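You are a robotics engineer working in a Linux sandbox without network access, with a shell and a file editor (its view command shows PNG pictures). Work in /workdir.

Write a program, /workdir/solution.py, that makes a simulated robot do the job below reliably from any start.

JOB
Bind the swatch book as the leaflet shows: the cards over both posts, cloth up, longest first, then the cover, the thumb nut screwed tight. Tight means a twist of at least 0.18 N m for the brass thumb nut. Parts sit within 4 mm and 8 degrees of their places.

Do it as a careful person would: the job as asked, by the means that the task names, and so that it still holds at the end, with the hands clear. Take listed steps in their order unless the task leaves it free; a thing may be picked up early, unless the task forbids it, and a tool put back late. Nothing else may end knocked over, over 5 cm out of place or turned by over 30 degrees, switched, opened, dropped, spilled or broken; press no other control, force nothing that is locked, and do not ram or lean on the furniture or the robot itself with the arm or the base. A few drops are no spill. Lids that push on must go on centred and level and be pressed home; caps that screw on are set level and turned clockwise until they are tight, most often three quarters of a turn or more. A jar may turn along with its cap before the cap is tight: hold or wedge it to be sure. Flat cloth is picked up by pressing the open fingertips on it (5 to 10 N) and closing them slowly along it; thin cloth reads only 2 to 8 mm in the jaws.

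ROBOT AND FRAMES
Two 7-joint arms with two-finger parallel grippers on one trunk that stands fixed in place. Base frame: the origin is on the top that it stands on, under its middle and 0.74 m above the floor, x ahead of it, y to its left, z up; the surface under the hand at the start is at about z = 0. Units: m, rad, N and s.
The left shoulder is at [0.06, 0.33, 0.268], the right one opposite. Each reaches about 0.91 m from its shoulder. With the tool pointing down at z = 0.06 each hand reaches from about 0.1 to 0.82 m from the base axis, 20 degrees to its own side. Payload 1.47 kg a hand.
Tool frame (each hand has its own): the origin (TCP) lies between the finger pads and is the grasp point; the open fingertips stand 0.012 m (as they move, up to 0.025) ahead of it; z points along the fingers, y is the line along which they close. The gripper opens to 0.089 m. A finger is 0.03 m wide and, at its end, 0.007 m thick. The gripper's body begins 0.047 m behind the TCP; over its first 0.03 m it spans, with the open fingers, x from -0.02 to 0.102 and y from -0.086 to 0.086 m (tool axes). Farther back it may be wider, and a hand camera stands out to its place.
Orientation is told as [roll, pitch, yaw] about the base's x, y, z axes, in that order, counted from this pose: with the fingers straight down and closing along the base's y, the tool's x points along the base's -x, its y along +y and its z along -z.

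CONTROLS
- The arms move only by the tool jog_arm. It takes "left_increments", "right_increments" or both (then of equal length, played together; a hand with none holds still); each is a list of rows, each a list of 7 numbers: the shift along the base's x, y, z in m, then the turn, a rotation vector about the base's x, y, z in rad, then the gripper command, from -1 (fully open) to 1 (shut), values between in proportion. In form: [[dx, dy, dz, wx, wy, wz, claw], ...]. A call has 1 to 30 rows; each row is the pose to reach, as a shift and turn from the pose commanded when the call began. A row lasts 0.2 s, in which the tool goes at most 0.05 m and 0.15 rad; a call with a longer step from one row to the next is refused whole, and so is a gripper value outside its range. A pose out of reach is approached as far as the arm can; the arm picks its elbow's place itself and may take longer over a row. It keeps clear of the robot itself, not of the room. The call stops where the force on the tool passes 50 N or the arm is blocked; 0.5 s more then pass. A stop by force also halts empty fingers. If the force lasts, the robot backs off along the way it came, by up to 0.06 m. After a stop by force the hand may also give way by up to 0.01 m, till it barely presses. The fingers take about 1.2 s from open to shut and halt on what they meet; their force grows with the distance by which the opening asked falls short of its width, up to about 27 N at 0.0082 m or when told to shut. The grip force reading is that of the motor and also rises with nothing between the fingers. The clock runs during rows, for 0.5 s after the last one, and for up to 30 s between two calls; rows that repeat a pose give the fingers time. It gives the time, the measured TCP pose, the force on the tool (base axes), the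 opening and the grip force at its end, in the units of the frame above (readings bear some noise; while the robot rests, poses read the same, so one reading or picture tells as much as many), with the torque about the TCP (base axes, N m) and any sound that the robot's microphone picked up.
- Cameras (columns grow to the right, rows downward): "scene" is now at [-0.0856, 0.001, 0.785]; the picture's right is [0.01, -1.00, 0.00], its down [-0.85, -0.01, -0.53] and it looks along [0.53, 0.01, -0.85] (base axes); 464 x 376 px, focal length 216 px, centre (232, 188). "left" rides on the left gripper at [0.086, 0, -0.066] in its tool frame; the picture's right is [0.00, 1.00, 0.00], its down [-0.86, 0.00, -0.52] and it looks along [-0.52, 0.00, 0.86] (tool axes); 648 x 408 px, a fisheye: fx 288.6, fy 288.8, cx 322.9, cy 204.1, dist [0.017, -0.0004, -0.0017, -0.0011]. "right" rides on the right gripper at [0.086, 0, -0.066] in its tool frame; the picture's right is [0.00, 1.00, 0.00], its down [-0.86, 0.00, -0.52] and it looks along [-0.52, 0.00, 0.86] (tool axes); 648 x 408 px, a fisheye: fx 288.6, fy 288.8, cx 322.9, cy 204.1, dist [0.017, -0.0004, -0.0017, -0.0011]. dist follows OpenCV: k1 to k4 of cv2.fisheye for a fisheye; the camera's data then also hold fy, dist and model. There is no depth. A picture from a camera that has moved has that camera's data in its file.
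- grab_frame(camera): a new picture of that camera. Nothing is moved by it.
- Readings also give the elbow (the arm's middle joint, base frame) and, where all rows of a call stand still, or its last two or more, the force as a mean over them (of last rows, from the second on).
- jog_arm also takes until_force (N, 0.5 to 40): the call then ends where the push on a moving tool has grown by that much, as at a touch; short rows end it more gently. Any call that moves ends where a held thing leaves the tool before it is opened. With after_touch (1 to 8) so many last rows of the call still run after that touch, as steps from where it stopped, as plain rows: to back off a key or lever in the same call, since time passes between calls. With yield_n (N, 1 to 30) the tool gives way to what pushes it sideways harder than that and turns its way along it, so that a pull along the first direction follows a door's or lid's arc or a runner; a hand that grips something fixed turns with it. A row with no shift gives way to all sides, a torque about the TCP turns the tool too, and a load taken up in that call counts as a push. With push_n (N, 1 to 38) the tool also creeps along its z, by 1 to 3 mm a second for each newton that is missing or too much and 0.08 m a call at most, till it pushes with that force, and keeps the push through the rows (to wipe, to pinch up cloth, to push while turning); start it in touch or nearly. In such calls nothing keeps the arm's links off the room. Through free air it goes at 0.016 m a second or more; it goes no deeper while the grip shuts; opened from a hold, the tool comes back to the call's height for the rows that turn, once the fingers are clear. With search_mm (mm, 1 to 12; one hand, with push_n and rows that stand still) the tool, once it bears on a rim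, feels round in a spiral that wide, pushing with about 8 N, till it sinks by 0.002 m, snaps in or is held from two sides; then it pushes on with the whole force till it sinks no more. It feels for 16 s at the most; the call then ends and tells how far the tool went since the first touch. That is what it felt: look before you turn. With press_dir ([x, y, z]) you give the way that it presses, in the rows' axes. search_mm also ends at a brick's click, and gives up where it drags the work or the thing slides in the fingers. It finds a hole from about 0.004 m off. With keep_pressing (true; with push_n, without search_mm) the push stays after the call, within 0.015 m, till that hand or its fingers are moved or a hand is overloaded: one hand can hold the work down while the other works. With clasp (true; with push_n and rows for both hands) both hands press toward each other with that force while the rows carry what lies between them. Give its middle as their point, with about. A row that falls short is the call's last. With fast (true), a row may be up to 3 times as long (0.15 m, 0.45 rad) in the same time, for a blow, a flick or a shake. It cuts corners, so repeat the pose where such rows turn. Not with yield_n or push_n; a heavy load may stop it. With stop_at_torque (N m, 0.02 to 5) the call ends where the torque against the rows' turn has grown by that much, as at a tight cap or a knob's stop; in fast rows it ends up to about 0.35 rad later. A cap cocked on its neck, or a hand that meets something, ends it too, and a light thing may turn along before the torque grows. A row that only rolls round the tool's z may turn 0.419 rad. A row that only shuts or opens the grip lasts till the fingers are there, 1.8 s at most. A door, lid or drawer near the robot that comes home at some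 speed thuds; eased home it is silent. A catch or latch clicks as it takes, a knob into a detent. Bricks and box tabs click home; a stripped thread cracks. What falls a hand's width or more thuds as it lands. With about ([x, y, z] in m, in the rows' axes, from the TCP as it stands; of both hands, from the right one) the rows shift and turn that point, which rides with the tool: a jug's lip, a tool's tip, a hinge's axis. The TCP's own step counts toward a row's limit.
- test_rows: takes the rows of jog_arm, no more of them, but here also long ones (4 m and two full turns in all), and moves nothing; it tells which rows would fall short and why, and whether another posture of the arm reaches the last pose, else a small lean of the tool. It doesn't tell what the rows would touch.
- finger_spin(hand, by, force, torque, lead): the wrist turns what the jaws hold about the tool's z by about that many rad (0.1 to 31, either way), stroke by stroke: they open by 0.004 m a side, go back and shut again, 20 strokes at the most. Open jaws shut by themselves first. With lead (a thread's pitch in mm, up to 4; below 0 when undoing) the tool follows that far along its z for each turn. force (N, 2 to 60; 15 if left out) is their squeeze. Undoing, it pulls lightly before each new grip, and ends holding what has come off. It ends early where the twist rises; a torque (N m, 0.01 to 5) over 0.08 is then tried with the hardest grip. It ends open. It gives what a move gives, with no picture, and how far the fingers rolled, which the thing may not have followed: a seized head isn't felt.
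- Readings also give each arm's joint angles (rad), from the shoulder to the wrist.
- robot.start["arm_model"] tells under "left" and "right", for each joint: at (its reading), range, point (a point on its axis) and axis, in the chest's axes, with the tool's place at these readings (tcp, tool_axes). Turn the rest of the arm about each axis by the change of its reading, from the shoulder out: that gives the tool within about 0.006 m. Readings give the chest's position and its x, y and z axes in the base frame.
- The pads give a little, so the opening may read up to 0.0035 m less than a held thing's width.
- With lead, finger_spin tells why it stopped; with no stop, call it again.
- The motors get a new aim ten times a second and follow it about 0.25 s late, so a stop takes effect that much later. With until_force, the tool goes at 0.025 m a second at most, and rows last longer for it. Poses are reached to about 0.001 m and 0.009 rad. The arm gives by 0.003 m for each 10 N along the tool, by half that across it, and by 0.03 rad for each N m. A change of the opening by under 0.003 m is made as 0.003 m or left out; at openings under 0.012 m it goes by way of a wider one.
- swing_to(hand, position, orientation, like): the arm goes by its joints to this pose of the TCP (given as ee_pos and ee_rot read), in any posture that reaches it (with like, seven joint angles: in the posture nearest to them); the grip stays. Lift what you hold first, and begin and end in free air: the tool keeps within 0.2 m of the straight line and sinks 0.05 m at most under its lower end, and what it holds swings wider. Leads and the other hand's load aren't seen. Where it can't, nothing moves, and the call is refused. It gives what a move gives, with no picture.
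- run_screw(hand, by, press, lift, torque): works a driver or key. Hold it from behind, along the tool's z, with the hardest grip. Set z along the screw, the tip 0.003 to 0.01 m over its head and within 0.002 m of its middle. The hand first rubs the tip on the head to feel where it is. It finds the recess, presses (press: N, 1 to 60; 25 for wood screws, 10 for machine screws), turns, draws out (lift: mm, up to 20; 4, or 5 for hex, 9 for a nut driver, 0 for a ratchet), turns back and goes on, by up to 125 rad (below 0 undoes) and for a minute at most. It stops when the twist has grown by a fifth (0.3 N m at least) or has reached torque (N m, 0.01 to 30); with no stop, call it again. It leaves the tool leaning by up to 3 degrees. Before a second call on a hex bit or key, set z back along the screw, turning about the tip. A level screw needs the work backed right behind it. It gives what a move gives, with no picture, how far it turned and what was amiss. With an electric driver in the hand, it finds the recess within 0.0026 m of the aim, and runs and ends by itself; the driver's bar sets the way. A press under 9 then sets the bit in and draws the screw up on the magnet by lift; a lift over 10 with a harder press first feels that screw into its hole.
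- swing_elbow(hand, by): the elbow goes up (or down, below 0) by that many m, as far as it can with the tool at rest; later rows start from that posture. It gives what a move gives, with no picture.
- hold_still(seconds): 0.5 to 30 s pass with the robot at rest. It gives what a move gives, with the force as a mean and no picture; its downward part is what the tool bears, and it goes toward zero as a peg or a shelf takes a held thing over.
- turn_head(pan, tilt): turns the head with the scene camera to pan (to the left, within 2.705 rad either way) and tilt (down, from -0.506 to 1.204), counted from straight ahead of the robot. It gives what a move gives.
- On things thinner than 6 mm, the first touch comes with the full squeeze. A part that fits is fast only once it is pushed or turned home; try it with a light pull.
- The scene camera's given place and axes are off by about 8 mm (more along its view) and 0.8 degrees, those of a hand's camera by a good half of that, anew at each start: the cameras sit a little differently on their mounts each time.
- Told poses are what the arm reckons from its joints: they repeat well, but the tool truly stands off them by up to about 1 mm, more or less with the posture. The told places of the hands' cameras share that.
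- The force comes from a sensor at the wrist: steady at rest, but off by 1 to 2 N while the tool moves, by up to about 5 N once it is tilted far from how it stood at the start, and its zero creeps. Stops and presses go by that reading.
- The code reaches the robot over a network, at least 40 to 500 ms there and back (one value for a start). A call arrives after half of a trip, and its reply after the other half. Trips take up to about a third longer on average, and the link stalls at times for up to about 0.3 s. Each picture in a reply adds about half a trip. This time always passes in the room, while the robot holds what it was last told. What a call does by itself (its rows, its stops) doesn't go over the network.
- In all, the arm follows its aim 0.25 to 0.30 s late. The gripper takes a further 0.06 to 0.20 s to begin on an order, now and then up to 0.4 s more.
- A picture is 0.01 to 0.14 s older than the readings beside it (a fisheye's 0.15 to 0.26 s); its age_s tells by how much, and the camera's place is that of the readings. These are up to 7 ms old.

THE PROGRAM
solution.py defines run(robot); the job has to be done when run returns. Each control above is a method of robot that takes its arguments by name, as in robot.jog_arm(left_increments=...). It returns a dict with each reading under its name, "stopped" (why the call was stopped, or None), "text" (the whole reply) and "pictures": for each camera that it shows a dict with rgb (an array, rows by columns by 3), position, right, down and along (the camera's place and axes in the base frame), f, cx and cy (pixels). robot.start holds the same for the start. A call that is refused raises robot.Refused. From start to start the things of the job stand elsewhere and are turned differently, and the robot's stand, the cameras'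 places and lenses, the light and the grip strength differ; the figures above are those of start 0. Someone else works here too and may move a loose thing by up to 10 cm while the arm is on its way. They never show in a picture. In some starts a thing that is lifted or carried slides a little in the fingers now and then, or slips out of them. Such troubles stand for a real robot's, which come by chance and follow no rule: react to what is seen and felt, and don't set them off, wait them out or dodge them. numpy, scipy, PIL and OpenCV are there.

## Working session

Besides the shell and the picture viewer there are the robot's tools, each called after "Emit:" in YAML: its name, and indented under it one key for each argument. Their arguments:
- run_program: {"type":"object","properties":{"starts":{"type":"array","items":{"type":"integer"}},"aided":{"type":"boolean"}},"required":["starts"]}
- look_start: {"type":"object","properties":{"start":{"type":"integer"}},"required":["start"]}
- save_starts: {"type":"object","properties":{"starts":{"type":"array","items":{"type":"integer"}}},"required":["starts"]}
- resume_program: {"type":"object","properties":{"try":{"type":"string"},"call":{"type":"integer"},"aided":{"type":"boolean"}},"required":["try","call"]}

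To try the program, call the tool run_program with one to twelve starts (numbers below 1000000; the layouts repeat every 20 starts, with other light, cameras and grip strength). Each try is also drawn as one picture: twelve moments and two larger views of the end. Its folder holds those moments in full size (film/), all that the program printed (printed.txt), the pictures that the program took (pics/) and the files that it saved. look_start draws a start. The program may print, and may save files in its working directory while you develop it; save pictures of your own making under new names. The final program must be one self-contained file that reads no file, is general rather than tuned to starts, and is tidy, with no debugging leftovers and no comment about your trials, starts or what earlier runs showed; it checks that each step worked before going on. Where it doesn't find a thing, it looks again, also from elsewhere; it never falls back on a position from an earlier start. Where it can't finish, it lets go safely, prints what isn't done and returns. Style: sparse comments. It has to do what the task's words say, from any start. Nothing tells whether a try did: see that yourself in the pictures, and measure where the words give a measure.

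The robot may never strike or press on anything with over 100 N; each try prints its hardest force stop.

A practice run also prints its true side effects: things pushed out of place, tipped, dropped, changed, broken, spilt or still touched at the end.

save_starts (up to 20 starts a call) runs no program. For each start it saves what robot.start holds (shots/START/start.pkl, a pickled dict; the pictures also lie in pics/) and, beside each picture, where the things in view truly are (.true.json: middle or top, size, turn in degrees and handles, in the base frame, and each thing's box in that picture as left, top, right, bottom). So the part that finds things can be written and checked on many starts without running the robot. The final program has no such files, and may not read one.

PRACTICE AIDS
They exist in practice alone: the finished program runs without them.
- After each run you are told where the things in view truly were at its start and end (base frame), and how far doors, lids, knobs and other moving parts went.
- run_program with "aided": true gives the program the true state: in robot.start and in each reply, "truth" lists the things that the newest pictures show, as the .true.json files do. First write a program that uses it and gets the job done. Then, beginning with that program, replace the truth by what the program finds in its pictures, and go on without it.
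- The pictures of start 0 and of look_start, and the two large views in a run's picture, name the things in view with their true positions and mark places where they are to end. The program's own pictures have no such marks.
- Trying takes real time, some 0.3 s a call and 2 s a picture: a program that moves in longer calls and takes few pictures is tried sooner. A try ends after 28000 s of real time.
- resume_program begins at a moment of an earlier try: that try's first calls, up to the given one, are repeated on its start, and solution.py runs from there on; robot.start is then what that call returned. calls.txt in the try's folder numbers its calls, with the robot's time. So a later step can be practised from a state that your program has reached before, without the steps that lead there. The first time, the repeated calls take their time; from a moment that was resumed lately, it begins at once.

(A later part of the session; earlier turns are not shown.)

Emit:
run_program:
  starts: [122,123,126,128,132,133,134,135,136,137,138,139]
  aided: false

```text
start 122: the program ran to its end; ended at 769 s after 417 calls; force stops 0; side effects: none; picture: runs/031_start122/film.png
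truly, at the start (base frame, m): green swatch card middle [0.332, 0.085, 0.038], turned -90.0 degrees; orange swatch card middle [0.434, -0.19, 0.038], turned -90.0 degrees; cream swatch card middle [0.439, 0.255, 0.038], turned -90.0 degrees; blue swatch card middle [0.315, 0.17, 0.038], turned -90.0 degrees; yellow swatch card middle [0.45, -0.105, 0.038], turned -90.0 degrees; purple swatch card middle [0.455, 0.17, 0.038], turned -90.0 degrees; teal swatch card middle [0.299, -0.105, 0.038], turned -90.0 degrees; red swatch card middle [0.293, 0.255, 0.038], turned -90.0 degrees; pink swatch card middle [0.472, 0.085, 0.038], turned -90.0 degrees; black book cover middle [0.282, -0.19, 0.04], turned -90.0 degrees; brass thumb nut middle [0.36, -0.275, 0.035], turned -90.0 degrees; swatch book back middle [0.38, -0.01, 0.061], turned -90.0 degrees; swatch work board middle [0.38, -0.01, 0.018], turned -90.0 degrees; swatch book leaflet middle [0.636, 0.007, 0.133], turned -91.0 degrees; checked neckerchief middle [0.542, -0.518, 0.021], its own corners [[0.514, -0.556, 0.001], [0.441, -0.469, 0.004], [0.515, -0.456, 0.025], [0.67, -0.607, 0.001]], 26% lying open
truly, at the end (base frame, m): green swatch card middle [0.38, -0.01, 0.039], turned -90.0 degrees; orange swatch card middle [0.385, -0.01, 0.043], turned -90.0 degrees; cream swatch card middle [0.39, -0.01, 0.047], turned -90.0 degrees; blue swatch card middle [0.396, -0.01, 0.051], turned -90.0 degrees; yellow swatch card middle [0.402, -0.01, 0.055], turned -90.0 degrees; purple swatch card middle [0.407, -0.01, 0.059], turned -90.0 degrees; teal swatch card middle [0.413, -0.01, 0.063], turned -90.0 degrees; red swatch card middle [0.418, -0.01, 0.067], turned -90.0 degrees; pink swatch card middle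 [0.423, -0.01, 0.071], turned -90.0 degrees; black book cover middle [0.429, -0.01, 0.077], turned -90.0 degrees; brass thumb nut middle [0.44, -0.01, 0.088], turned -132.0 degrees; teal t-shirt middle [0.527, 0.504, 0.036], its own corners (two of the hem, then the upper outer ends) [[0.519, 0.522, 0.025], [0.513, 0.502, 0.005], [0.588, 0.485, 0.005], [0.423, 0.48, 0.012]], the middle of its top edge [0.524, 0.442, 0.005], 19% lying open; sample basket middle [0.52, 0.5, 0.03], turned -90.0 degrees; checked neckerchief middle [0.542, -0.518, 0.021], its own corners [[0.514, -0.556, 0.001], [0.441, -0.469, 0.004], [0.515, -0.456, 0.025], [0.67, -0.607, 0.001]], 26% lying open; swatch book back middle [0.38, -0.01, 0.061], turned -90.0 degrees; swatch work board middle [0.38, -0.01, 0.018], turned -90.0 degrees
the 151 mm card is on
the 138 mm card is on
the 131 mm card is on
the 118 mm card is on
the 107 mm card is on
the 96 mm card is on
the 85 mm card is on
the 74 mm card is on
the 66 mm card is on
the cover is on
the thumb nut is tightened with 0.25 N m
the thumb nut is on

start 123: the program ran to its end; ended at 739 s after 421 calls; force stops 0; side effects: none; picture: runs/031_start123/film.png
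truly, at the start (base frame, m): green swatch card middle [0.332, 0.085, 0.038], turned -90.0 degrees; orange swatch card middle [0.434, -0.19, 0.038], turned -90.0 degrees; cream swatch card middle [0.439, 0.255, 0.038], turned -90.0 degrees; blue swatch card middle [0.315, 0.17, 0.038], turned -90.0 degrees; yellow swatch card middle [0.45, -0.105, 0.038], turned -90.0 degrees; purple swatch card middle [0.455, 0.17, 0.038], turned -90.0 degrees; teal swatch card middle [0.299, -0.105, 0.038], turned -90.0 degrees; red swatch card middle [0.293, 0.255, 0.038], turned -90.0 degrees; pink swatch card middle [0.472, 0.085, 0.038], turned -90.0 degrees; black book cover middle [0.282, -0.19, 0.04], turned -90.0 degrees; brass thumb nut middle [0.36, -0.275, 0.035], turned -90.0 degrees; swatch book back middle [0.38, -0.01, 0.061], turned -90.0 degrees; swatch book leaflet middle [0.639, -0.035, 0.133], turned -93.0 degrees; swatch work board middle [0.38, -0.01, 0.018], turned -90.0 degrees; teal t-shirt middle [0.527, 0.504, 0.036], its own corners (two of the hem, then the upper outer ends) [[0.519, 0.522, 0.025], [0.513, 0.502, 0.005], [0.588, 0.485, 0.005], [0.423, 0.48, 0.012]], the middle of its top edge [0.524, 0.442, 0.005], 19% lying open; sample basket middle [0.52, 0.5, 0.03], turned -90.0 degrees
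truly, at the end (base frame, m): green swatch card middle [0.381, -0.01, 0.039], turned -90.0 degrees; orange swatch card middle [0.386, -0.01, 0.043], turned -90.0 degrees; cream swatch card middle [0.392, -0.01, 0.047], turned -90.0 degrees; blue swatch card middle [0.396, -0.01, 0.051], turned -90.0 degrees; yellow swatch card middle [0.403, -0.01, 0.055], turned -91.0 degrees; purple swatch card middle [0.408, -0.011, 0.059], turned -90.0 degrees; teal swatch card middle [0.413, -0.011, 0.063], turned -91.0 degrees; red swatch card middle [0.418, -0.011, 0.067], turned -91.0 degrees; pink swatch card middle [0.424, -0.01, 0.071], turned -91.0 degrees; black book cover middle [0.43, -0.01, 0.077], turned -91.0 degrees; brass thumb nut middle [0.44, -0.01, 0.088], turned -132.0 degrees; teal t-shirt middle [0.527, 0.504, 0.036], its own corners (two of the hem, then the upper outer ends) [[0.519, 0.522, 0.025], [0.513, 0.502, 0.005], [0.588, 0.485, 0.005], [0.423, 0.48, 0.012]], the middle of its top edge [0.524, 0.442, 0.005], 19% lying open; sample basket middle [0.52, 0.5, 0.03], turned -90.0 degrees; checked neckerchief middle [0.542, -0.518, 0.021], its own corners [[0.514, -0.556, 0.001], [0.441, -0.469, 0.004], [0.515, -0.456, 0.025], [0.67, -0.607, 0.001]], 26% lying open; swatch book back middle [0.38, -0.01, 0.061], turned -90.0 degrees; swatch work board middle [0.38, -0.01, 0.018], turned -90.0 degrees
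the 151 mm card is on
the 139 mm card is on
the 132 mm card is on
the 118 mm card is on
the 106 mm card is on
the 96 mm card is on
the 85 mm card is on
the 74 mm card is on
the 66 mm card is on
the cover is on
the thumb nut is tightened with 0.28 N m
the thumb nut is on

start 126: the program ran to its end; ended at 760 s after 426 calls; force stops 0; side effects: none; picture: runs/031_start126/film.png
truly, at the start (base frame, m): green swatch card middle [0.332, 0.135, 0.038], turned -90.0 degrees; orange swatch card middle [0.434, -0.14, 0.038], turned -90.0 degrees; cream swatch card middle [0.439, 0.305, 0.038], turned -90.0 degrees; blue swatch card middle [0.315, 0.22, 0.038], turned -90.0 degrees; yellow swatch card middle [0.45, -0.055, 0.038], turned -90.0 degrees; purple swatch card middle [0.455, 0.22, 0.038], turned -90.0 degrees; teal swatch card middle [0.299, -0.055, 0.038], turned -90.0 degrees; red swatch card middle [0.293, 0.305, 0.038], turned -90.0 degrees; pink swatch card middle [0.472, 0.135, 0.038], turned -90.0 degrees; black book cover middle [0.282, -0.14, 0.04], turned -90.0 degrees; brass thumb nut middle [0.36, -0.225, 0.035], turned -90.0 degrees; swatch book back middle [0.38, 0.04, 0.061], turned -90.0 degrees; swatch work board middle [0.38, 0.04, 0.018], turned -90.0 degrees; swatch book leaflet middle [0.632, 0.016, 0.133], turned -88.0 degrees; teal t-shirt middle [0.527, 0.554, 0.036], its own corners (two of the hem, then the upper outer ends) [[0.519, 0.572, 0.025], [0.513, 0.552, 0.005], [0.588, 0.535, 0.005], [0.423, 0.53, 0.012]], the middle of its top edge [0.524, 0.492, 0.005], 19% lying open; sample basket middle [0.52, 0.55, 0.03], turned -90.0 degrees
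truly, at the end (base frame, m): green swatch card middle [0.38, 0.04, 0.039], turned -90.0 degrees; orange swatch card middle [0.386, 0.04, 0.043], turned -90.0 degrees; cream swatch card middle [0.392, 0.039, 0.047], turned -90.0 degrees; blue swatch card middle [0.397, 0.04, 0.051], turned -90.0 degrees; yellow swatch card middle [0.402, 0.04, 0.055], turned -90.0 degrees; purple swatch card middle [0.408, 0.04, 0.059], turned -90.0 degrees; teal swatch card middle [0.413, 0.04, 0.063], turned -90.0 degrees; red swatch card middle [0.418, 0.04, 0.067], turned -90.0 degrees; pink swatch card middle [0.424, 0.04, 0.071], turned -90.0 degrees; black book cover middle [0.43, 0.04, 0.077], turned -90.0 degrees; brass thumb nut middle [0.44, 0.04, 0.088], turned -129.0 degrees; teal t-shirt middle [0.527, 0.554, 0.036], its own corners (two of the hem, then the upper outer ends) [[0.519, 0.572, 0.025], [0.513, 0.552, 0.005], [0.588, 0.535, 0.005], [0.423, 0.53, 0.012]], the middle of its top edge [0.524, 0.492, 0.005], 19% lying open; sample basket middle [0.52, 0.55, 0.03], turned -90.0 degrees; checked neckerchief middle [0.542, -0.468, 0.021], its own corners [[0.514, -0.506, 0.001], [0.441, -0.419, 0.004], [0.515, -0.406, 0.025], [0.67, -0.557, 0.001]], 26% lying open; swatch book back middle [0.38, 0.04, 0.061], turned -90.0 degrees; swatch work board middle [0.38, 0.04, 0.018], turned -90.0 degrees
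the 151 mm card is on
the 138 mm card is on
the 131 mm card is on
the 118 mm card is on
the 106 mm card is on
the 96 mm card is on
the 84 mm card is on
the 74 mm card is on
the 66 mm card is on
the cover is on
the thumb nut is tightened with 0.27 N m
the thumb nut is on

start 128: the program ran to its end; ended at 758 s after 421 calls; force stops 0; side effects: none; picture: runs/031_start128/film.png
truly, at the start (base frame, m): green swatch card middle [0.332, 0.135, 0.038], turned -90.0 degrees; orange swatch card middle [0.434, -0.14, 0.038], turned -90.0 degrees; cream swatch card middle [0.439, 0.305, 0.038], turned -90.0 degrees; blue swatch card middle [0.315, 0.22, 0.038], turned -90.0 degrees; yellow swatch card middle [0.45, -0.055, 0.038], turned -90.0 degrees; purple swatch card middle [0.455, 0.22, 0.038], turned -90.0 degrees; teal swatch card middle [0.299, -0.055, 0.038], turned -90.0 degrees; red swatch card middle [0.293, 0.305, 0.038], turned -90.0 degrees; pink swatch card middle [0.472, 0.135, 0.038], turned -90.0 degrees; black book cover middle [0.282, -0.14, 0.04], turned -90.0 degrees; brass thumb nut middle [0.36, -0.225, 0.035], turned -90.0 degrees; swatch book leaflet middle [0.637, 0.15, 0.133], turned -93.0 degrees; swatch book back middle [0.38, 0.04, 0.061], turned -90.0 degrees; swatch work board middle [0.38, 0.04, 0.018], turned -90.0 degrees; teal t-shirt middle [0.527, 0.554, 0.036], its own corners (two of the hem, then the upper outer ends) [[0.519, 0.572, 0.025], [0.513, 0.552, 0.005], [0.588, 0.535, 0.005], [0.423, 0.53, 0.012]], the middle of its top edge [0.524, 0.492, 0.005], 19% lying open; sample basket middle [0.52, 0.55, 0.03], turned -90.0 degrees
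truly, at the end (base frame, m): green swatch card middle [0.38, 0.041, 0.039], turned -91.0 degrees; orange swatch card middle [0.385, 0.04, 0.043], turned -91.0 degrees; cream swatch card middle [0.391, 0.041, 0.047], turned -91.0 degrees; blue swatch card middle [0.396, 0.041, 0.051], turned -91.0 degrees; yellow swatch card middle [0.401, 0.04, 0.055], turned -91.0 degrees; purple swatch card middle [0.407, 0.04, 0.059], turned -91.0 degrees; teal swatch card middle [0.412, 0.04, 0.063], turned -91.0 degrees; red swatch card middle [0.417, 0.04, 0.067], turned -91.0 degrees; pink swatch card middle [0.423, 0.04, 0.071], turned -91.0 degrees; black book cover middle [0.429, 0.04, 0.077], turned -91.0 degrees; brass thumb nut middle [0.44, 0.04, 0.088], turned -138.0 degrees; teal t-shirt middle [0.527, 0.554, 0.036], its own corners (two of the hem, then the upper outer ends) [[0.519, 0.572, 0.025], [0.513, 0.552, 0.005], [0.588, 0.535, 0.005], [0.423, 0.53, 0.012]], the middle of its top edge [0.524, 0.492, 0.005], 19% lying open; sample basket middle [0.52, 0.55, 0.03], turned -90.0 degrees; checked neckerchief middle [0.542, -0.468, 0.021], its own corners [[0.514, -0.506, 0.001], [0.441, -0.419, 0.004], [0.515, -0.406, 0.025], [0.67, -0.557, 0.001]], 26% lying open; swatch book leaflet middle [0.637, 0.15, 0.133], turned -93.0 degrees; swatch book back middle [0.38, 0.04, 0.061], turned -90.0 degrees
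the 150 mm card is on
the 139 mm card is on
the 131 mm card is on
the 117 mm card is on
the 106 mm card is on
the 95 mm card is on
the 84 mm card is on
the 73 mm card is on
the 66 mm card is on
the cover is on
the thumb nut is tightened with 0.26 N m
the thumb nut is on

start 132: the program ran to its end; ended at 715 s after 448 calls; force stops 0; side effects: none; picture: runs/031_start132/film.png
truly, at the start (base frame, m): green swatch card middle [0.332, 0.085, 0.038], turned -90.0 degrees; orange swatch card middle [0.434, -0.19, 0.038], turned -90.0 degrees; cream swatch card middle [0.439, 0.255, 0.038], turned -90.0 degrees; blue swatch card middle [0.315, 0.17, 0.038], turned -90.0 degrees; yellow swatch card middle [0.45, -0.105, 0.038], turned -90.0 degrees; purple swatch card middle [0.455, 0.17, 0.038], turned -90.0 degrees; teal swatch card middle [0.299, -0.105, 0.038], turned -90.0 degrees; red swatch card middle [0.293, 0.255, 0.038], turned -90.0 degrees; pink swatch card middle [0.472, 0.085, 0.038], turned -90.0 degrees; black book cover middle [0.282, -0.19, 0.04], turned -90.0 degrees; brass thumb nut middle [0.36, -0.275, 0.035], turned -90.0 degrees; swatch book back middle [0.38, -0.01, 0.061], turned -90.0 degrees; swatch work board middle [0.38, -0.01, 0.018], turned -90.0 degrees; swatch book leaflet middle [0.643, 0.017, 0.133], turned -92.0 degrees; teal t-shirt middle [0.527, 0.504, 0.036], its own corners (two of the hem, then the upper outer ends) [[0.519, 0.522, 0.025], [0.513, 0.502, 0.005], [0.588, 0.485, 0.005], [0.423, 0.48, 0.012]], the middle of its top edge [0.524, 0.442, 0.005], 19% lying open; sample basket middle [0.52, 0.5, 0.03], turned -90.0 degrees
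truly, at the end (base frame, m): green swatch card middle [0.38, -0.01, 0.039], turned -90.0 degrees; orange swatch card middle [0.386, -0.01, 0.043], turned -90.0 degrees; cream swatch card middle [0.392, -0.01, 0.047], turned -90.0 degrees; blue swatch card middle [0.397, -0.009, 0.051], turned -91.0 degrees; yellow swatch card middle [0.402, -0.01, 0.055], turned -91.0 degrees; purple swatch card middle [0.408, -0.01, 0.059], turned -91.0 degrees; teal swatch card middle [0.413, -0.01, 0.063], turned -91.0 degrees; red swatch card middle [0.418, -0.01, 0.067], turned -91.0 degrees; pink swatch card middle [0.424, -0.01, 0.071], turned -90.0 degrees; black book cover middle [0.429, -0.01, 0.077], turned -90.0 degrees; brass thumb nut middle [0.44, -0.01, 0.088], turned -163.0 degrees; teal t-shirt middle [0.527, 0.504, 0.036], its own corners (two of the hem, then the upper outer ends) [[0.519, 0.522, 0.025], [0.513, 0.502, 0.005], [0.588, 0.485, 0.005], [0.423, 0.48, 0.012]], the middle of its top edge [0.524, 0.442, 0.005], 19% lying open; sample basket middle [0.52, 0.5, 0.03], turned -90.0 degrees; checked neckerchief middle [0.542, -0.518, 0.021], its own corners [[0.514, -0.556, 0.001], [0.441, -0.469, 0.004], [0.515, -0.456, 0.025], [0.67, -0.607, 0.001]], 26% lying open; swatch book back middle [0.38, -0.01, 0.061], turned -90.0 degrees; swatch work board middle [0.38, -0.01, 0.018], turned -90.0 degrees
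the 151 mm card is on
the 140 mm card is on
the 132 mm card is on
the 118 mm card is on
the 107 mm card is on
the 96 mm card is on
the 85 mm card is on
the 74 mm card is on
the 66 mm card is on
the cover is on
the thumb nut is tightened with 0.25 N m
the thumb nut is on

start 133: the program ran to its end; ended at 744 s after 435 calls; force stops 0; side effects: none; picture: runs/031_start133/film.png
truly, at the start (base frame, m): green swatch card middle [0.332, 0.135, 0.038], turned -90.0 degrees; orange swatch card middle [0.434, -0.14, 0.038], turned -90.0 degrees; cream swatch card middle [0.439, 0.305, 0.038], turned -90.0 degrees; blue swatch card middle [0.315, 0.22, 0.038], turned -90.0 degrees; yellow swatch card middle [0.45, -0.055, 0.038], turned -90.0 degrees; purple swatch card middle [0.455, 0.22, 0.038], turned -90.0 degrees; teal swatch card middle [0.299, -0.055, 0.038], turned -90.0 degrees; red swatch card middle [0.293, 0.305, 0.038], turned -90.0 degrees; pink swatch card middle [0.472, 0.135, 0.038], turned -90.0 degrees; black book cover middle [0.282, -0.14, 0.04], turned -90.0 degrees; brass thumb nut middle [0.36, -0.225, 0.035], turned -90.0 degrees; swatch book back middle [0.38, 0.04, 0.061], turned -90.0 degrees; swatch work board middle [0.38, 0.04, 0.018], turned -90.0 degrees; swatch book leaflet middle [0.633, 0.043, 0.133], turned -91.0 degrees; teal t-shirt middle [0.527, 0.554, 0.036], its own corners (two of the hem, then the upper outer ends) [[0.519, 0.572, 0.025], [0.513, 0.552, 0.005], [0.588, 0.535, 0.005], [0.423, 0.53, 0.012]], the middle of its top edge [0.524, 0.492, 0.005], 19% lying open; sample basket middle [0.52, 0.55, 0.03], turned -90.0 degrees
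truly, at the end (base frame, m): green swatch card middle [0.38, 0.041, 0.039], turned -90.0 degrees; orange swatch card middle [0.386, 0.041, 0.043], turned -90.0 degrees; cream swatch card middle [0.392, 0.041, 0.047], turned -90.0 degrees; blue swatch card middle [0.397, 0.041, 0.051], turned -90.0 degrees; yellow swatch card middle [0.403, 0.04, 0.055], turned -90.0 degrees; purple swatch card middle [0.408, 0.041, 0.059], turned -90.0 degrees; teal swatch card middle [0.413, 0.04, 0.063], turned -90.0 degrees; red swatch card middle [0.418, 0.04, 0.067], turned -90.0 degrees; pink swatch card middle [0.424, 0.04, 0.071], turned -90.0 degrees; black book cover middle [0.43, 0.04, 0.077], turned -90.0 degrees; brass thumb nut middle [0.44, 0.04, 0.088], turned -130.0 degrees; teal t-shirt middle [0.527, 0.554, 0.036], its own corners (two of the hem, then the upper outer ends) [[0.519, 0.572, 0.025], [0.513, 0.552, 0.005], [0.588, 0.535, 0.005], [0.423, 0.53, 0.012]], the middle of its top edge [0.524, 0.492, 0.005], 19% lying open; sample basket middle [0.52, 0.55, 0.03], turned -90.0 degrees; checked neckerchief middle [0.542, -0.468, 0.021], its own corners [[0.514, -0.506, 0.001], [0.441, -0.419, 0.004], [0.515, -0.406, 0.025], [0.67, -0.557, 0.001]], 26% lying open; swatch book back middle [0.38, 0.04, 0.061], turned -90.0 degrees; swatch work board middle [0.38, 0.04, 0.018], turned -90.0 degrees
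the 151 mm card is on
the 139 mm card is on
the 131 mm card is on
the 118 mm card is on
the 107 mm card is on
the 95 mm card is on
the 85 mm card is on
the 74 mm card is on
the 66 mm card is on
the cover is on
the thumb nut is tightened with 0.25 N m
the thumb nut is on

start 134: the program ran to its end; ended at 499 s after 406 calls; force stops 0; side effects: none; picture: runs/031_start134/film.png
truly, at the start (base frame, m): green swatch card middle [0.282, 0.185, 0.038], turned -90.0 degrees; orange swatch card middle [0.383, -0.09, 0.038], turned -90.0 degrees; cream swatch card middle [0.389, 0.355, 0.038], turned -90.0 degrees; blue swatch card middle [0.265, 0.27, 0.038], turned -90.0 degrees; yellow swatch card middle [0.4, -0.005, 0.038], turned -90.0 degrees; purple swatch card middle [0.405, 0.27, 0.038], turned -90.0 degrees; teal swatch card middle [0.249, -0.005, 0.038], turned -90.0 degrees; red swatch card middle [0.243, 0.355, 0.038], turned -90.0 degrees; pink swatch card middle [0.422, 0.185, 0.038], turned -90.0 degrees; black book cover middle [0.232, -0.09, 0.04], turned -90.0 degrees; brass thumb nut middle [0.31, -0.175, 0.035], turned -90.0 degrees; swatch book back middle [0.33, 0.09, 0.061], turned -90.0 degrees; swatch book leaflet middle [0.595, 0.065, 0.133], turned -91.0 degrees; swatch work board middle [0.33, 0.09, 0.018], turned -90.0 degrees
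truly, at the end (base frame, m): green swatch card middle [0.33, 0.09, 0.039], turned -90.0 degrees; orange swatch card middle [0.335, 0.09, 0.043], turned -90.0 degrees; cream swatch card middle [0.341, 0.09, 0.047], turned -90.0 degrees; blue swatch card middle [0.347, 0.09, 0.051], turned -90.0 degrees; yellow swatch card middle [0.352, 0.09, 0.055], turned -90.0 degrees; purple swatch card middle [0.357, 0.089, 0.059], turned -90.0 degrees; teal swatch card middle [0.363, 0.09, 0.063], turned -90.0 degrees; red swatch card middle [0.243, 0.355, 0.038], turned -90.0 degrees; pink swatch card middle [0.422, 0.185, 0.038], turned -90.0 degrees; black book cover middle [0.232, -0.09, 0.04], turned -90.0 degrees; brass thumb nut middle [0.31, -0.175, 0.035], turned -90.0 degrees; swatch book back middle [0.33, 0.09, 0.061], turned -90.0 degrees; swatch work board middle [0.33, 0.09, 0.018], turned -90.0 degrees; checked neckerchief middle [0.492, -0.419, 0.021], its own corners [[0.464, -0.456, 0.001], [0.391, -0.37, 0.004], [0.465, -0.356, 0.025], [0.62, -0.507, 0.001]], 26% lying open; sample basket middle [0.47, 0.6, 0.03], turned -90.0 degrees; teal t-shirt middle [0.478, 0.604, 0.036], its own corners (two of the hem, then the upper outer ends) [[0.469, 0.622, 0.025], [0.463, 0.601, 0.005], [0.538, 0.585, 0.005], [0.373, 0.58, 0.012]], the middle of its top edge [0.474, 0.542, 0.005], 19% lying open
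the 150 mm card is on
the 140 mm card is on
the 131 mm card is on
the 118 mm card is on
the 106 mm card is on
the 96 mm card is on
the 85 mm card is on
Stopped: the 74 mm card would not go on. Not done: the 74 mm card, the 66 mm card, the cover, the thumb nut.

start 135: the program ran to its end; ended at 723 s after 418 calls; force stops 0; side effects: none; picture: runs/031_start135/film.png
truly, at the start (base frame, m): green swatch card middle [0.332, 0.085, 0.038], turned -90.0 degrees; orange swatch card middle [0.434, -0.19, 0.038], turned -90.0 degrees; cream swatch card middle [0.439, 0.255, 0.038], turned -90.0 degrees; blue swatch card middle [0.315, 0.17, 0.038], turned -90.0 degrees; yellow swatch card middle [0.45, -0.105, 0.038], turned -90.0 degrees; purple swatch card middle [0.455, 0.17, 0.038], turned -90.0 degrees; teal swatch card middle [0.299, -0.105, 0.038], turned -90.0 degrees; red swatch card middle [0.293, 0.255, 0.038], turned -90.0 degrees; pink swatch card middle [0.472, 0.085, 0.038], turned -90.0 degrees; black book cover middle [0.282, -0.19, 0.04], turned -90.0 degrees; brass thumb nut middle [0.36, -0.275, 0.035], turned -90.0 degrees; swatch book back middle [0.38, -0.01, 0.061], turned -90.0 degrees; swatch work board middle [0.38, -0.01, 0.018], turned -90.0 degrees; swatch book leaflet middle [0.635, 0.015, 0.133], turned -92.0 degrees
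truly, at the end (base frame, m): green swatch card middle [0.38, -0.01, 0.039], turned -91.0 degrees; orange swatch card middle [0.386, -0.01, 0.043], turned -91.0 degrees; cream swatch card middle [0.391, -0.01, 0.047], turned -91.0 degrees; blue swatch card middle [0.396, -0.01, 0.051], turned -91.0 degrees; yellow swatch card middle [0.402, -0.01, 0.055], turned -91.0 degrees; purple swatch card middle [0.408, -0.01, 0.059], turned -91.0 degrees; teal swatch card middle [0.412, -0.011, 0.063], turned -91.0 degrees; red swatch card middle [0.418, -0.01, 0.067], turned -91.0 degrees; pink swatch card middle [0.423, -0.011, 0.071], turned -91.0 degrees; black book cover middle [0.43, -0.01, 0.077], turned -91.0 degrees; brass thumb nut middle [0.44, -0.01, 0.088], turned -126.0 degrees; teal t-shirt middle [0.527, 0.504, 0.036], its own corners (two of the hem, then the upper outer ends) [[0.519, 0.522, 0.025], [0.513, 0.502, 0.005], [0.588, 0.485, 0.005], [0.423, 0.48, 0.012]], the middle of its top edge [0.524, 0.442, 0.005], 19% lying open; sample basket middle [0.52, 0.5, 0.03], turned -90.0 degrees; checked neckerchief middle [0.542, -0.518, 0.021], its own corners [[0.514, -0.556, 0.001], [0.441, -0.469, 0.004], [0.515, -0.456, 0.025], [0.67, -0.607, 0.001]], 26% lying open; swatch book back middle [0.38, -0.01, 0.061], turned -90.0 degrees; swatch work board middle [0.38, -0.01, 0.018], turned -90.0 degrees
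the 151 mm card is on
the 140 mm card is on
the 132 mm card is on
the 118 mm card is on
the 107 mm card is on
the 96 mm card is on
the 85 mm card is on
the 74 mm card is on
the 66 mm card is on
the cover is on
the thumb nut is tightened with 0.26 N m
the thumb nut is on

start 136: the program ran to its end; ended at 751 s after 426 calls; force stops 0; side effects: none; picture: runs/031_start136/film.png
truly, at the start (base frame, m): green swatch card middle [0.332, 0.085, 0.038], turned -90.0 degrees; orange swatch card middle [0.434, -0.19, 0.038], turned -90.0 degrees; cream swatch card middle [0.439, 0.255, 0.038], turned -90.0 degrees; blue swatch card middle [0.315, 0.17, 0.038], turned -90.0 degrees; yellow swatch card middle [0.45, -0.105, 0.038], turned -90.0 degrees; purple swatch card middle [0.455, 0.17, 0.038], turned -90.0 degrees; teal swatch card middle [0.299, -0.105, 0.038], turned -90.0 degrees; red swatch card middle [0.293, 0.255, 0.038], turned -90.0 degrees; pink swatch card middle [0.472, 0.085, 0.038], turned -90.0 degrees; black book cover middle [0.282, -0.19, 0.04], turned -90.0 degrees; brass thumb nut middle [0.36, -0.275, 0.035], turned -90.0 degrees; swatch book back middle [0.38, -0.01, 0.061], turned -90.0 degrees; swatch work board middle [0.38, -0.01, 0.018], turned -90.0 degrees; swatch book leaflet middle [0.641, -0.086, 0.133], turned -90.0 degrees; teal t-shirt middle [0.527, 0.504, 0.036], its own corners (two of the hem, then the upper outer ends) [[0.519, 0.522, 0.025], [0.513, 0.502, 0.005], [0.588, 0.485, 0.005], [0.423, 0.48, 0.012]], the middle of its top edge [0.524, 0.442, 0.005], 19% lying open; sample basket middle [0.52, 0.5, 0.03], turned -90.0 degrees
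truly, at the end (base frame, m): green swatch card middle [0.379, -0.01, 0.039], turned -90.0 degrees; orange swatch card middle [0.385, -0.01, 0.043], turned -90.0 degrees; cream swatch card middle [0.39, -0.01, 0.047], turned -90.0 degrees; blue swatch card middle [0.396, -0.009, 0.051], turned -90.0 degrees; yellow swatch card middle [0.401, -0.01, 0.055], turned -90.0 degrees; purple swatch card middle [0.407, -0.01, 0.059], turned -90.0 degrees; teal swatch card middle [0.412, -0.01, 0.063], turned -90.0 degrees; red swatch card middle [0.418, -0.01, 0.067], turned -92.0 degrees; pink swatch card middle [0.424, -0.01, 0.071], turned -91.0 degrees; black book cover middle [0.429, -0.01, 0.077], turned -91.0 degrees; brass thumb nut middle [0.44, -0.01, 0.088], turned -129.0 degrees; teal t-shirt middle [0.527, 0.504, 0.036], its own corners (two of the hem, then the upper outer ends) [[0.519, 0.522, 0.025], [0.513, 0.502, 0.005], [0.588, 0.485, 0.005], [0.423, 0.48, 0.012]], the middle of its top edge [0.524, 0.442, 0.005], 19% lying open; sample basket middle [0.52, 0.5, 0.03], turned -90.0 degrees; checked neckerchief middle [0.542, -0.518, 0.021], its own corners [[0.514, -0.556, 0.001], [0.441, -0.469, 0.004], [0.515, -0.456, 0.025], [0.67, -0.607, 0.001]], 26% lying open; swatch book back middle [0.38, -0.01, 0.061], turned -90.0 degrees; swatch work board middle [0.38, -0.01, 0.018], turned -90.0 degrees
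the 151 mm card is on
the 140 mm card is on
the 132 mm card is on
the 118 mm card is on
the 107 mm card is on
the 96 mm card is on
the 85 mm card is on
the 74 mm card is on
the 66 mm card is on
the cover is on
the thumb nut is tightened with 0.25 N m
the thumb nut is on

start 137: the program ran to its end; ended at 663 s after 423 calls; force stops 0; side effects: none; picture: runs/031_start137/film.png
truly, at the start (base frame, m): green swatch card middle [0.332, 0.085, 0.038], turned -90.0 degrees; orange swatch card middle [0.434, -0.19, 0.038], turned -90.0 degrees; cream swatch card middle [0.439, 0.255, 0.038], turned -90.0 degrees; blue swatch card middle [0.315, 0.17, 0.038], turned -90.0 degrees; yellow swatch card middle [0.45, -0.105, 0.038], turned -90.0 degrees; purple swatch card middle [0.455, 0.17, 0.038], turned -90.0 degrees; teal swatch card middle [0.299, -0.105, 0.038], turned -90.0 degrees; red swatch card middle [0.293, 0.255, 0.038], turned -90.0 degrees; pink swatch card middle [0.472, 0.085, 0.038], turned -90.0 degrees; black book cover middle [0.282, -0.19, 0.04], turned -90.0 degrees; brass thumb nut middle [0.36, -0.275, 0.035], turned -90.0 degrees; swatch book back middle [0.38, -0.01, 0.061], turned -90.0 degrees; swatch book leaflet middle [0.632, 0.005, 0.133], turned -89.0 degrees; swatch work board middle [0.38, -0.01, 0.018], turned -90.0 degrees; teal t-shirt middle [0.527, 0.504, 0.036], its own corners (two of the hem, then the upper outer ends) [[0.519, 0.522, 0.025], [0.513, 0.502, 0.005], [0.588, 0.485, 0.005], [0.423, 0.48, 0.012]], the middle of its top edge [0.524, 0.442, 0.005], 19% lying open; sample basket middle [0.52, 0.5, 0.03], turned -90.0 degrees
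truly, at the end (base frame, m): green swatch card middle [0.379, -0.009, 0.039], turned -91.0 degrees; orange swatch card middle [0.386, -0.009, 0.043], turned -91.0 degrees; cream swatch card middle [0.391, -0.01, 0.047], turned -91.0 degrees; blue swatch card middle [0.396, -0.01, 0.051], turned -91.0 degrees; yellow swatch card middle [0.402, -0.01, 0.055], turned -91.0 degrees; purple swatch card middle [0.407, -0.009, 0.059], turned -91.0 degrees; teal swatch card middle [0.412, -0.01, 0.063], turned -91.0 degrees; red swatch card middle [0.418, -0.009, 0.067], turned -91.0 degrees; pink swatch card middle [0.424, -0.01, 0.071], turned -91.0 degrees; black book cover middle [0.429, -0.01, 0.077], turned -91.0 degrees; brass thumb nut middle [0.44, -0.01, 0.088], turned -127.0 degrees; teal t-shirt middle [0.527, 0.504, 0.036], its own corners (two of the hem, then the upper outer ends) [[0.519, 0.522, 0.025], [0.513, 0.502, 0.005], [0.588, 0.485, 0.005], [0.423, 0.48, 0.012]], the middle of its top edge [0.524, 0.442, 0.005], 19% lying open; sample basket middle [0.52, 0.5, 0.03], turned -90.0 degrees; checked neckerchief middle [0.542, -0.518, 0.021], its own corners [[0.514, -0.556, 0.001], [0.441, -0.469, 0.004], [0.515, -0.456, 0.025], [0.67, -0.607, 0.001]], 26% lying open; swatch book back middle [0.38, -0.01, 0.061], turned -90.0 degrees; swatch work board middle [0.38, -0.01, 0.018], turned -90.0 degrees
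the 151 mm card is on
the 139 mm card is on
the 132 mm card is on
the 118 mm card is on
the 106 mm card is on
the 96 mm card is on
the 85 mm card is on
the 74 mm card is on
the 66 mm card is on
the cover is on
the thumb nut is tightened with 0.26 N m
the thumb nut is on

start 138: the program ran to its end; ended at 852 s after 491 calls; force stops 0; side effects: none; picture: runs/031_start138/film.png
truly, at the start (base frame, m): green swatch card middle [0.332, 0.085, 0.038], turned -90.0 degrees; orange swatch card middle [0.434, -0.19, 0.038], turned -90.0 degrees; cream swatch card middle [0.439, 0.255, 0.038], turned -90.0 degrees; blue swatch card middle [0.315, 0.17, 0.038], turned -90.0 degrees; yellow swatch card middle [0.45, -0.105, 0.038], turned -90.0 degrees; purple swatch card middle [0.455, 0.17, 0.038], turned -90.0 degrees; teal swatch card middle [0.299, -0.105, 0.038], turned -90.0 degrees; red swatch card middle [0.293, 0.255, 0.038], turned -90.0 degrees; pink swatch card middle [0.472, 0.085, 0.038], turned -90.0 degrees; black book cover middle [0.282, -0.19, 0.04], turned -90.0 degrees; brass thumb nut middle [0.36, -0.275, 0.035], turned -90.0 degrees; swatch book back middle [0.38, -0.01, 0.061], turned -90.0 degrees; swatch work board middle [0.38, -0.01, 0.018], turned -90.0 degrees; swatch book leaflet middle [0.641, -0.045, 0.133], turned -92.0 degrees; checked neckerchief middle [0.542, -0.518, 0.021], its own corners [[0.514, -0.556, 0.001], [0.441, -0.469, 0.004], [0.515, -0.456, 0.025], [0.67, -0.607, 0.001]], 26% lying open
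truly, at the end (base frame, m): green swatch card middle [0.38, -0.01, 0.039], turned -90.0 degrees; orange swatch card middle [0.386, -0.01, 0.043], turned -90.0 degrees; cream swatch card middle [0.391, -0.01, 0.047], turned -90.0 degrees; blue swatch card middle [0.396, -0.01, 0.051], turned -90.0 degrees; yellow swatch card middle [0.402, -0.01, 0.055], turned -90.0 degrees; purple swatch card middle [0.407, -0.01, 0.059], turned -90.0 degrees; teal swatch card middle [0.413, -0.01, 0.063], turned -90.0 degrees; red swatch card middle [0.418, -0.01, 0.067], turned -90.0 degrees; pink swatch card middle [0.424, -0.01, 0.071], turned -90.0 degrees; black book cover middle [0.429, -0.01, 0.077], turned -90.0 degrees; brass thumb nut middle [0.44, -0.01, 0.088], turned -162.0 degrees; teal t-shirt middle [0.527, 0.504, 0.036], its own corners (two of the hem, then the upper outer ends) [[0.519, 0.522, 0.025], [0.513, 0.502, 0.005], [0.588, 0.485, 0.005], [0.423, 0.48, 0.012]], the middle of its top edge [0.524, 0.442, 0.005], 19% lying open; sample basket middle [0.52, 0.5, 0.03], turned -90.0 degrees; checked neckerchief middle [0.542, -0.518, 0.021], its own corners [[0.514, -0.556, 0.001], [0.441, -0.469, 0.004], [0.515, -0.456, 0.025], [0.67, -0.607, 0.001]], 26% lying open; swatch book back middle [0.38, -0.01, 0.061], turned -90.0 degrees; swatch work board middle [0.38, -0.01, 0.018], turned -90.0 degrees
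the 150 mm card is on
the 140 mm card is on
the 131 mm card is on
the 117 mm card is on
the 106 mm card is on
the 95 mm card is on
the 85 mm card is on
the 73 mm card is on
the 66 mm card is on
the cover is on
the thumb nut is tightened with 0.28 N m
the thumb nut is on

start 139: the program ran to its end; ended at 726 s after 423 calls; force stops 0; side effects: none; picture: runs/031_start139/film.png
truly, at the start (base frame, m): green swatch card middle [0.282, 0.135, 0.038], turned -90.0 degrees; orange swatch card middle [0.383, -0.14, 0.038], turned -90.0 degrees; cream swatch card middle [0.389, 0.305, 0.038], turned -90.0 degrees; blue swatch card middle [0.265, 0.22, 0.038], turned -90.0 degrees; yellow swatch card middle [0.4, -0.055, 0.038], turned -90.0 degrees; purple swatch card middle [0.405, 0.22, 0.038], turned -90.0 degrees; teal swatch card middle [0.249, -0.055, 0.038], turned -90.0 degrees; red swatch card middle [0.243, 0.305, 0.038], turned -90.0 degrees; pink swatch card middle [0.422, 0.135, 0.038], turned -90.0 degrees; black book cover middle [0.232, -0.14, 0.04], turned -90.0 degrees; brass thumb nut middle [0.31, -0.225, 0.035], turned -90.0 degrees; swatch book back middle [0.33, 0.04, 0.061], turned -90.0 degrees; swatch work board middle [0.33, 0.04, 0.018], turned -90.0 degrees; swatch book leaflet middle [0.589, 0.073, 0.133], turned -90.0 degrees; teal t-shirt middle [0.478, 0.554, 0.036], its own corners (two of the hem, then the upper outer ends) [[0.469, 0.572, 0.025], [0.463, 0.551, 0.005], [0.538, 0.535, 0.005], [0.373, 0.53, 0.012]], the middle of its top edge [0.474, 0.492, 0.005], 19% lying open
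truly, at the end (base frame, m): green swatch card middle [0.329, 0.04, 0.039], turned -90.0 degrees; orange swatch card middle [0.335, 0.041, 0.043], turned -90.0 degrees; cream swatch card middle [0.341, 0.041, 0.047], turned -90.0 degrees; blue swatch card middle [0.346, 0.041, 0.051], turned -90.0 degrees; yellow swatch card middle [0.351, 0.04, 0.055], turned -91.0 degrees; purple swatch card middle [0.357, 0.04, 0.059], turned -91.0 degrees; teal swatch card middle [0.362, 0.04, 0.063], turned -91.0 degrees; red swatch card middle [0.367, 0.04, 0.067], turned -91.0 degrees; pink swatch card middle [0.373, 0.04, 0.071], turned -91.0 degrees; black book cover middle [0.379, 0.04, 0.077], turned -91.0 degrees; brass thumb nut middle [0.389, 0.04, 0.088], turned -135.0 degrees; teal t-shirt middle [0.478, 0.554, 0.036], its own corners (two of the hem, then the upper outer ends) [[0.469, 0.572, 0.025], [0.463, 0.551, 0.005], [0.538, 0.535, 0.005], [0.373, 0.53, 0.012]], the middle of its top edge [0.474, 0.492, 0.005], 19% lying open; sample basket middle [0.47, 0.55, 0.03], turned -90.0 degrees; checked neckerchief middle [0.492, -0.469, 0.021], its own corners [[0.464, -0.506, 0.001], [0.391, -0.42, 0.004], [0.465, -0.406, 0.025], [0.62, -0.557, 0.001]], 26% lying open; swatch book back middle [0.329, 0.04, 0.061], turned -90.0 degrees; swatch work board middle [0.33, 0.04, 0.018], turned -90.0 degrees
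the 150 mm card is on
the 139 mm card is on
the 131 mm card is on
the 117 mm card is on
the 106 mm card is on
the 95 mm card is on
the 85 mm card is on
the 73 mm card is on
the 66 mm card is on
the cover is on
the thumb nut is tightened with 0.26 N m
the thumb nut is on
```

```bash
cd /workdir && cat runs/031_start134/printed.txt && ls runs/031_start134 && ls runs/031_start134/pics | tail -80 && tail -150 runs/031_start134/calls.txt | cut -c1-260
```

```text
the 150 mm card is on
the 140 mm card is on
the 131 mm card is on
the 118 mm card is on
the 106 mm card is on
the 96 mm card is on
the 85 mm card is on
Stopped: the 74 mm card would not go on. Not done: the 74 mm card, the 66 mm card, the cover, the thumb nut.
calls.txt
film
film.png
pics
printed.txt
solution.py
267_right.json
267_right.png
269_right.json
269_right.png
271_right.json
271_right.png
279_right.json
279_right.png
283_right.json
283_right.png
285_right.json
285_right.png
288_left.json
288_left.png
290_left.json
290_left.png
292_left.json
292_left.png
295_left.json
295_left.png
301_left.json
301_left.png
303_left.json
303_left.png
310_left.json
310_left.png
312_left.json
312_left.png
320_left.json
320_left.png
322_left.json
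322_left.png
329_left.json
329_left.png
331_left.json
331_left.png
338_left.json
338_left.png
340_left.json
340_left.png
348_left.json
348_left.png
350_left.json
350_left.png
357_left.json
357_left.png
359_left.json
359_left.png
366_left.json
366_left.png
368_left.json
368_left.png
376_left.json
376_left.png
378_left.json
378_left.png
385_left.json
385_left.png
387_left.json
387_left.png
394_left.json
394_left.png
396_left.json
396_left.png
404_left.json
404_left.png
406_left.json
406_left.png
413_left.json
413_left.png
415_left.json
415_left.png
422_left.json
422_left.png
424_left.json
424_left.png
432_left.json
432_left.png
434_left.json
434_left.png
257 365.9 s jog_arm
258 368.1 s jog_arm
259 368.1 s grab_frame
260 369.5 s jog_arm
261 369.6 s grab_frame
262 371.3 s jog_arm
263 371.3 s grab_frame
264 372.2 s jog_arm
265 372.3 s grab_frame
266 373.3 s jog_arm
267 375.1 s jog_arm
268 376.1 s jog_arm
269 376.9 s jog_arm
270 377.7 s jog_arm
271 377.7 s grab_frame
272 378.7 s jog_arm
273 378.7 s grab_frame
274 379.9 s jog_arm
275 381.8 s jog_arm
276 382.6 s jog_arm
277 383.6 s jog_arm
278 385.4 s jog_arm
279 387.0 s jog_arm
280 387.1 s grab_frame
281 388.1 s jog_arm
282 388.2 s grab_frame
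283 389.4 s jog_arm
284 391.6 s jog_arm
285 392.4 s jog_arm
286 393.4 s jog_arm
287 394.6 s jog_arm
288 395.4 s jog_arm
289 395.4 s grab_frame
290 396.4 s jog_arm
291 396.4 s grab_frame
292 397.6 s jog_arm
293 399.0 s jog_arm
294 399.8 s jog_arm
295 400.7 s jog_arm
296 401.8 s jog_arm
297 402.5 s jog_arm
298 402.6 s grab_frame
299 403.6 s jog_arm
300 403.7 s grab_frame
301 404.7 s jog_arm
302 406.3 s jog_arm
303 407.1 s jog_arm
304 408.0 s jog_arm
305 409.2 s jog_arm
306 410.0 s jog_arm
307 410.0 s grab_frame
308 411.0 s jog_arm
309 411.0 s grab_frame
310 412.4 s jog_arm
311 414.2 s jog_arm
312 415.0 s jog_arm
313 416.0 s jog_arm
314 417.2 s jog_arm
315 418.0 s jog_arm
316 418.2 s grab_frame
317 419.2 s jog_arm
318 419.3 s grab_frame
319 420.5 s jog_arm
320 422.5 s jog_arm
321 423.3 s jog_arm
322 424.3 s jog_arm
323 425.4 s jog_arm
324 426.2 s jog_arm
325 426.3 s grab_frame
326 427.2 s jog_arm
327 427.2 s grab_frame
328 428.6 s jog_arm
329 430.5 s jog_arm
330 431.3 s jog_arm
331 432.3 s jog_arm
332 433.5 s jog_arm
333 434.3 s jog_arm
334 434.3 s grab_frame
335 435.3 s jog_arm
336 435.3 s grab_frame
337 436.6 s jog_arm
338 438.6 s jog_arm
339 439.4 s jog_arm
340 440.4 s jog_arm
341 441.5 s jog_arm
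342 442.3 s jog_arm
343 442.4 s grab_frame
344 443.3 s jog_arm
345 443.4 s grab_frame
346 444.7 s jog_arm
347 446.5 s jog_arm
348 447.3 s jog_arm
349 448.3 s jog_arm
350 449.4 s jog_arm
351 450.2 s jog_arm
352 450.3 s grab_frame
353 451.3 s jog_arm
354 451.3 s grab_frame
355 452.6 s jog_arm
356 454.5 s jog_arm
357 455.3 s jog_arm
358 456.3 s jog_arm
359 457.5 s jog_arm
360 458.3 s jog_arm
361 458.3 s grab_frame
362 459.4 s jog_arm
363 459.4 s grab_frame
364 460.7 s jog_arm
365 462.5 s jog_arm
366 463.2 s jog_arm
367 464.2 s jog_arm
368 465.5 s jog_arm
369 466.2 s jog_arm
370 466.3 s grab_frame
371 467.2 s jog_arm
372 467.3 s grab_frame
373 468.5 s jog_arm
374 470.3 s jog_arm
375 471.2 s jog_arm
376 472.2 s jog_arm
377 473.4 s jog_arm
378 474.2 s jog_arm
379 474.2 s grab_frame
380 475.2 s jog_arm
381 475.3 s grab_frame
382 476.6 s jog_arm
383 478.3 s jog_arm
384 479.1 s jog_arm
385 480.1 s jog_arm
386 481.3 s jog_arm
387 482.0 s jog_arm
388 482.1 s grab_frame
389 483.0 s jog_arm
390 483.1 s grab_frame
391 484.3 s jog_arm
392 486.1 s jog_arm
393 486.9 s jog_arm
394 487.9 s jog_arm
395 489.1 s jog_arm
396 489.8 s jog_arm
397 489.9 s grab_frame
398 490.9 s jog_arm
399 491.0 s grab_frame
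400 492.6 s jog_arm
401 494.5 s jog_arm
402 495.3 s jog_arm
403 496.3 s jog_arm
404 497.4 s jog_arm
405 498.2 s jog_arm
406 499.4 s jog_arm
```

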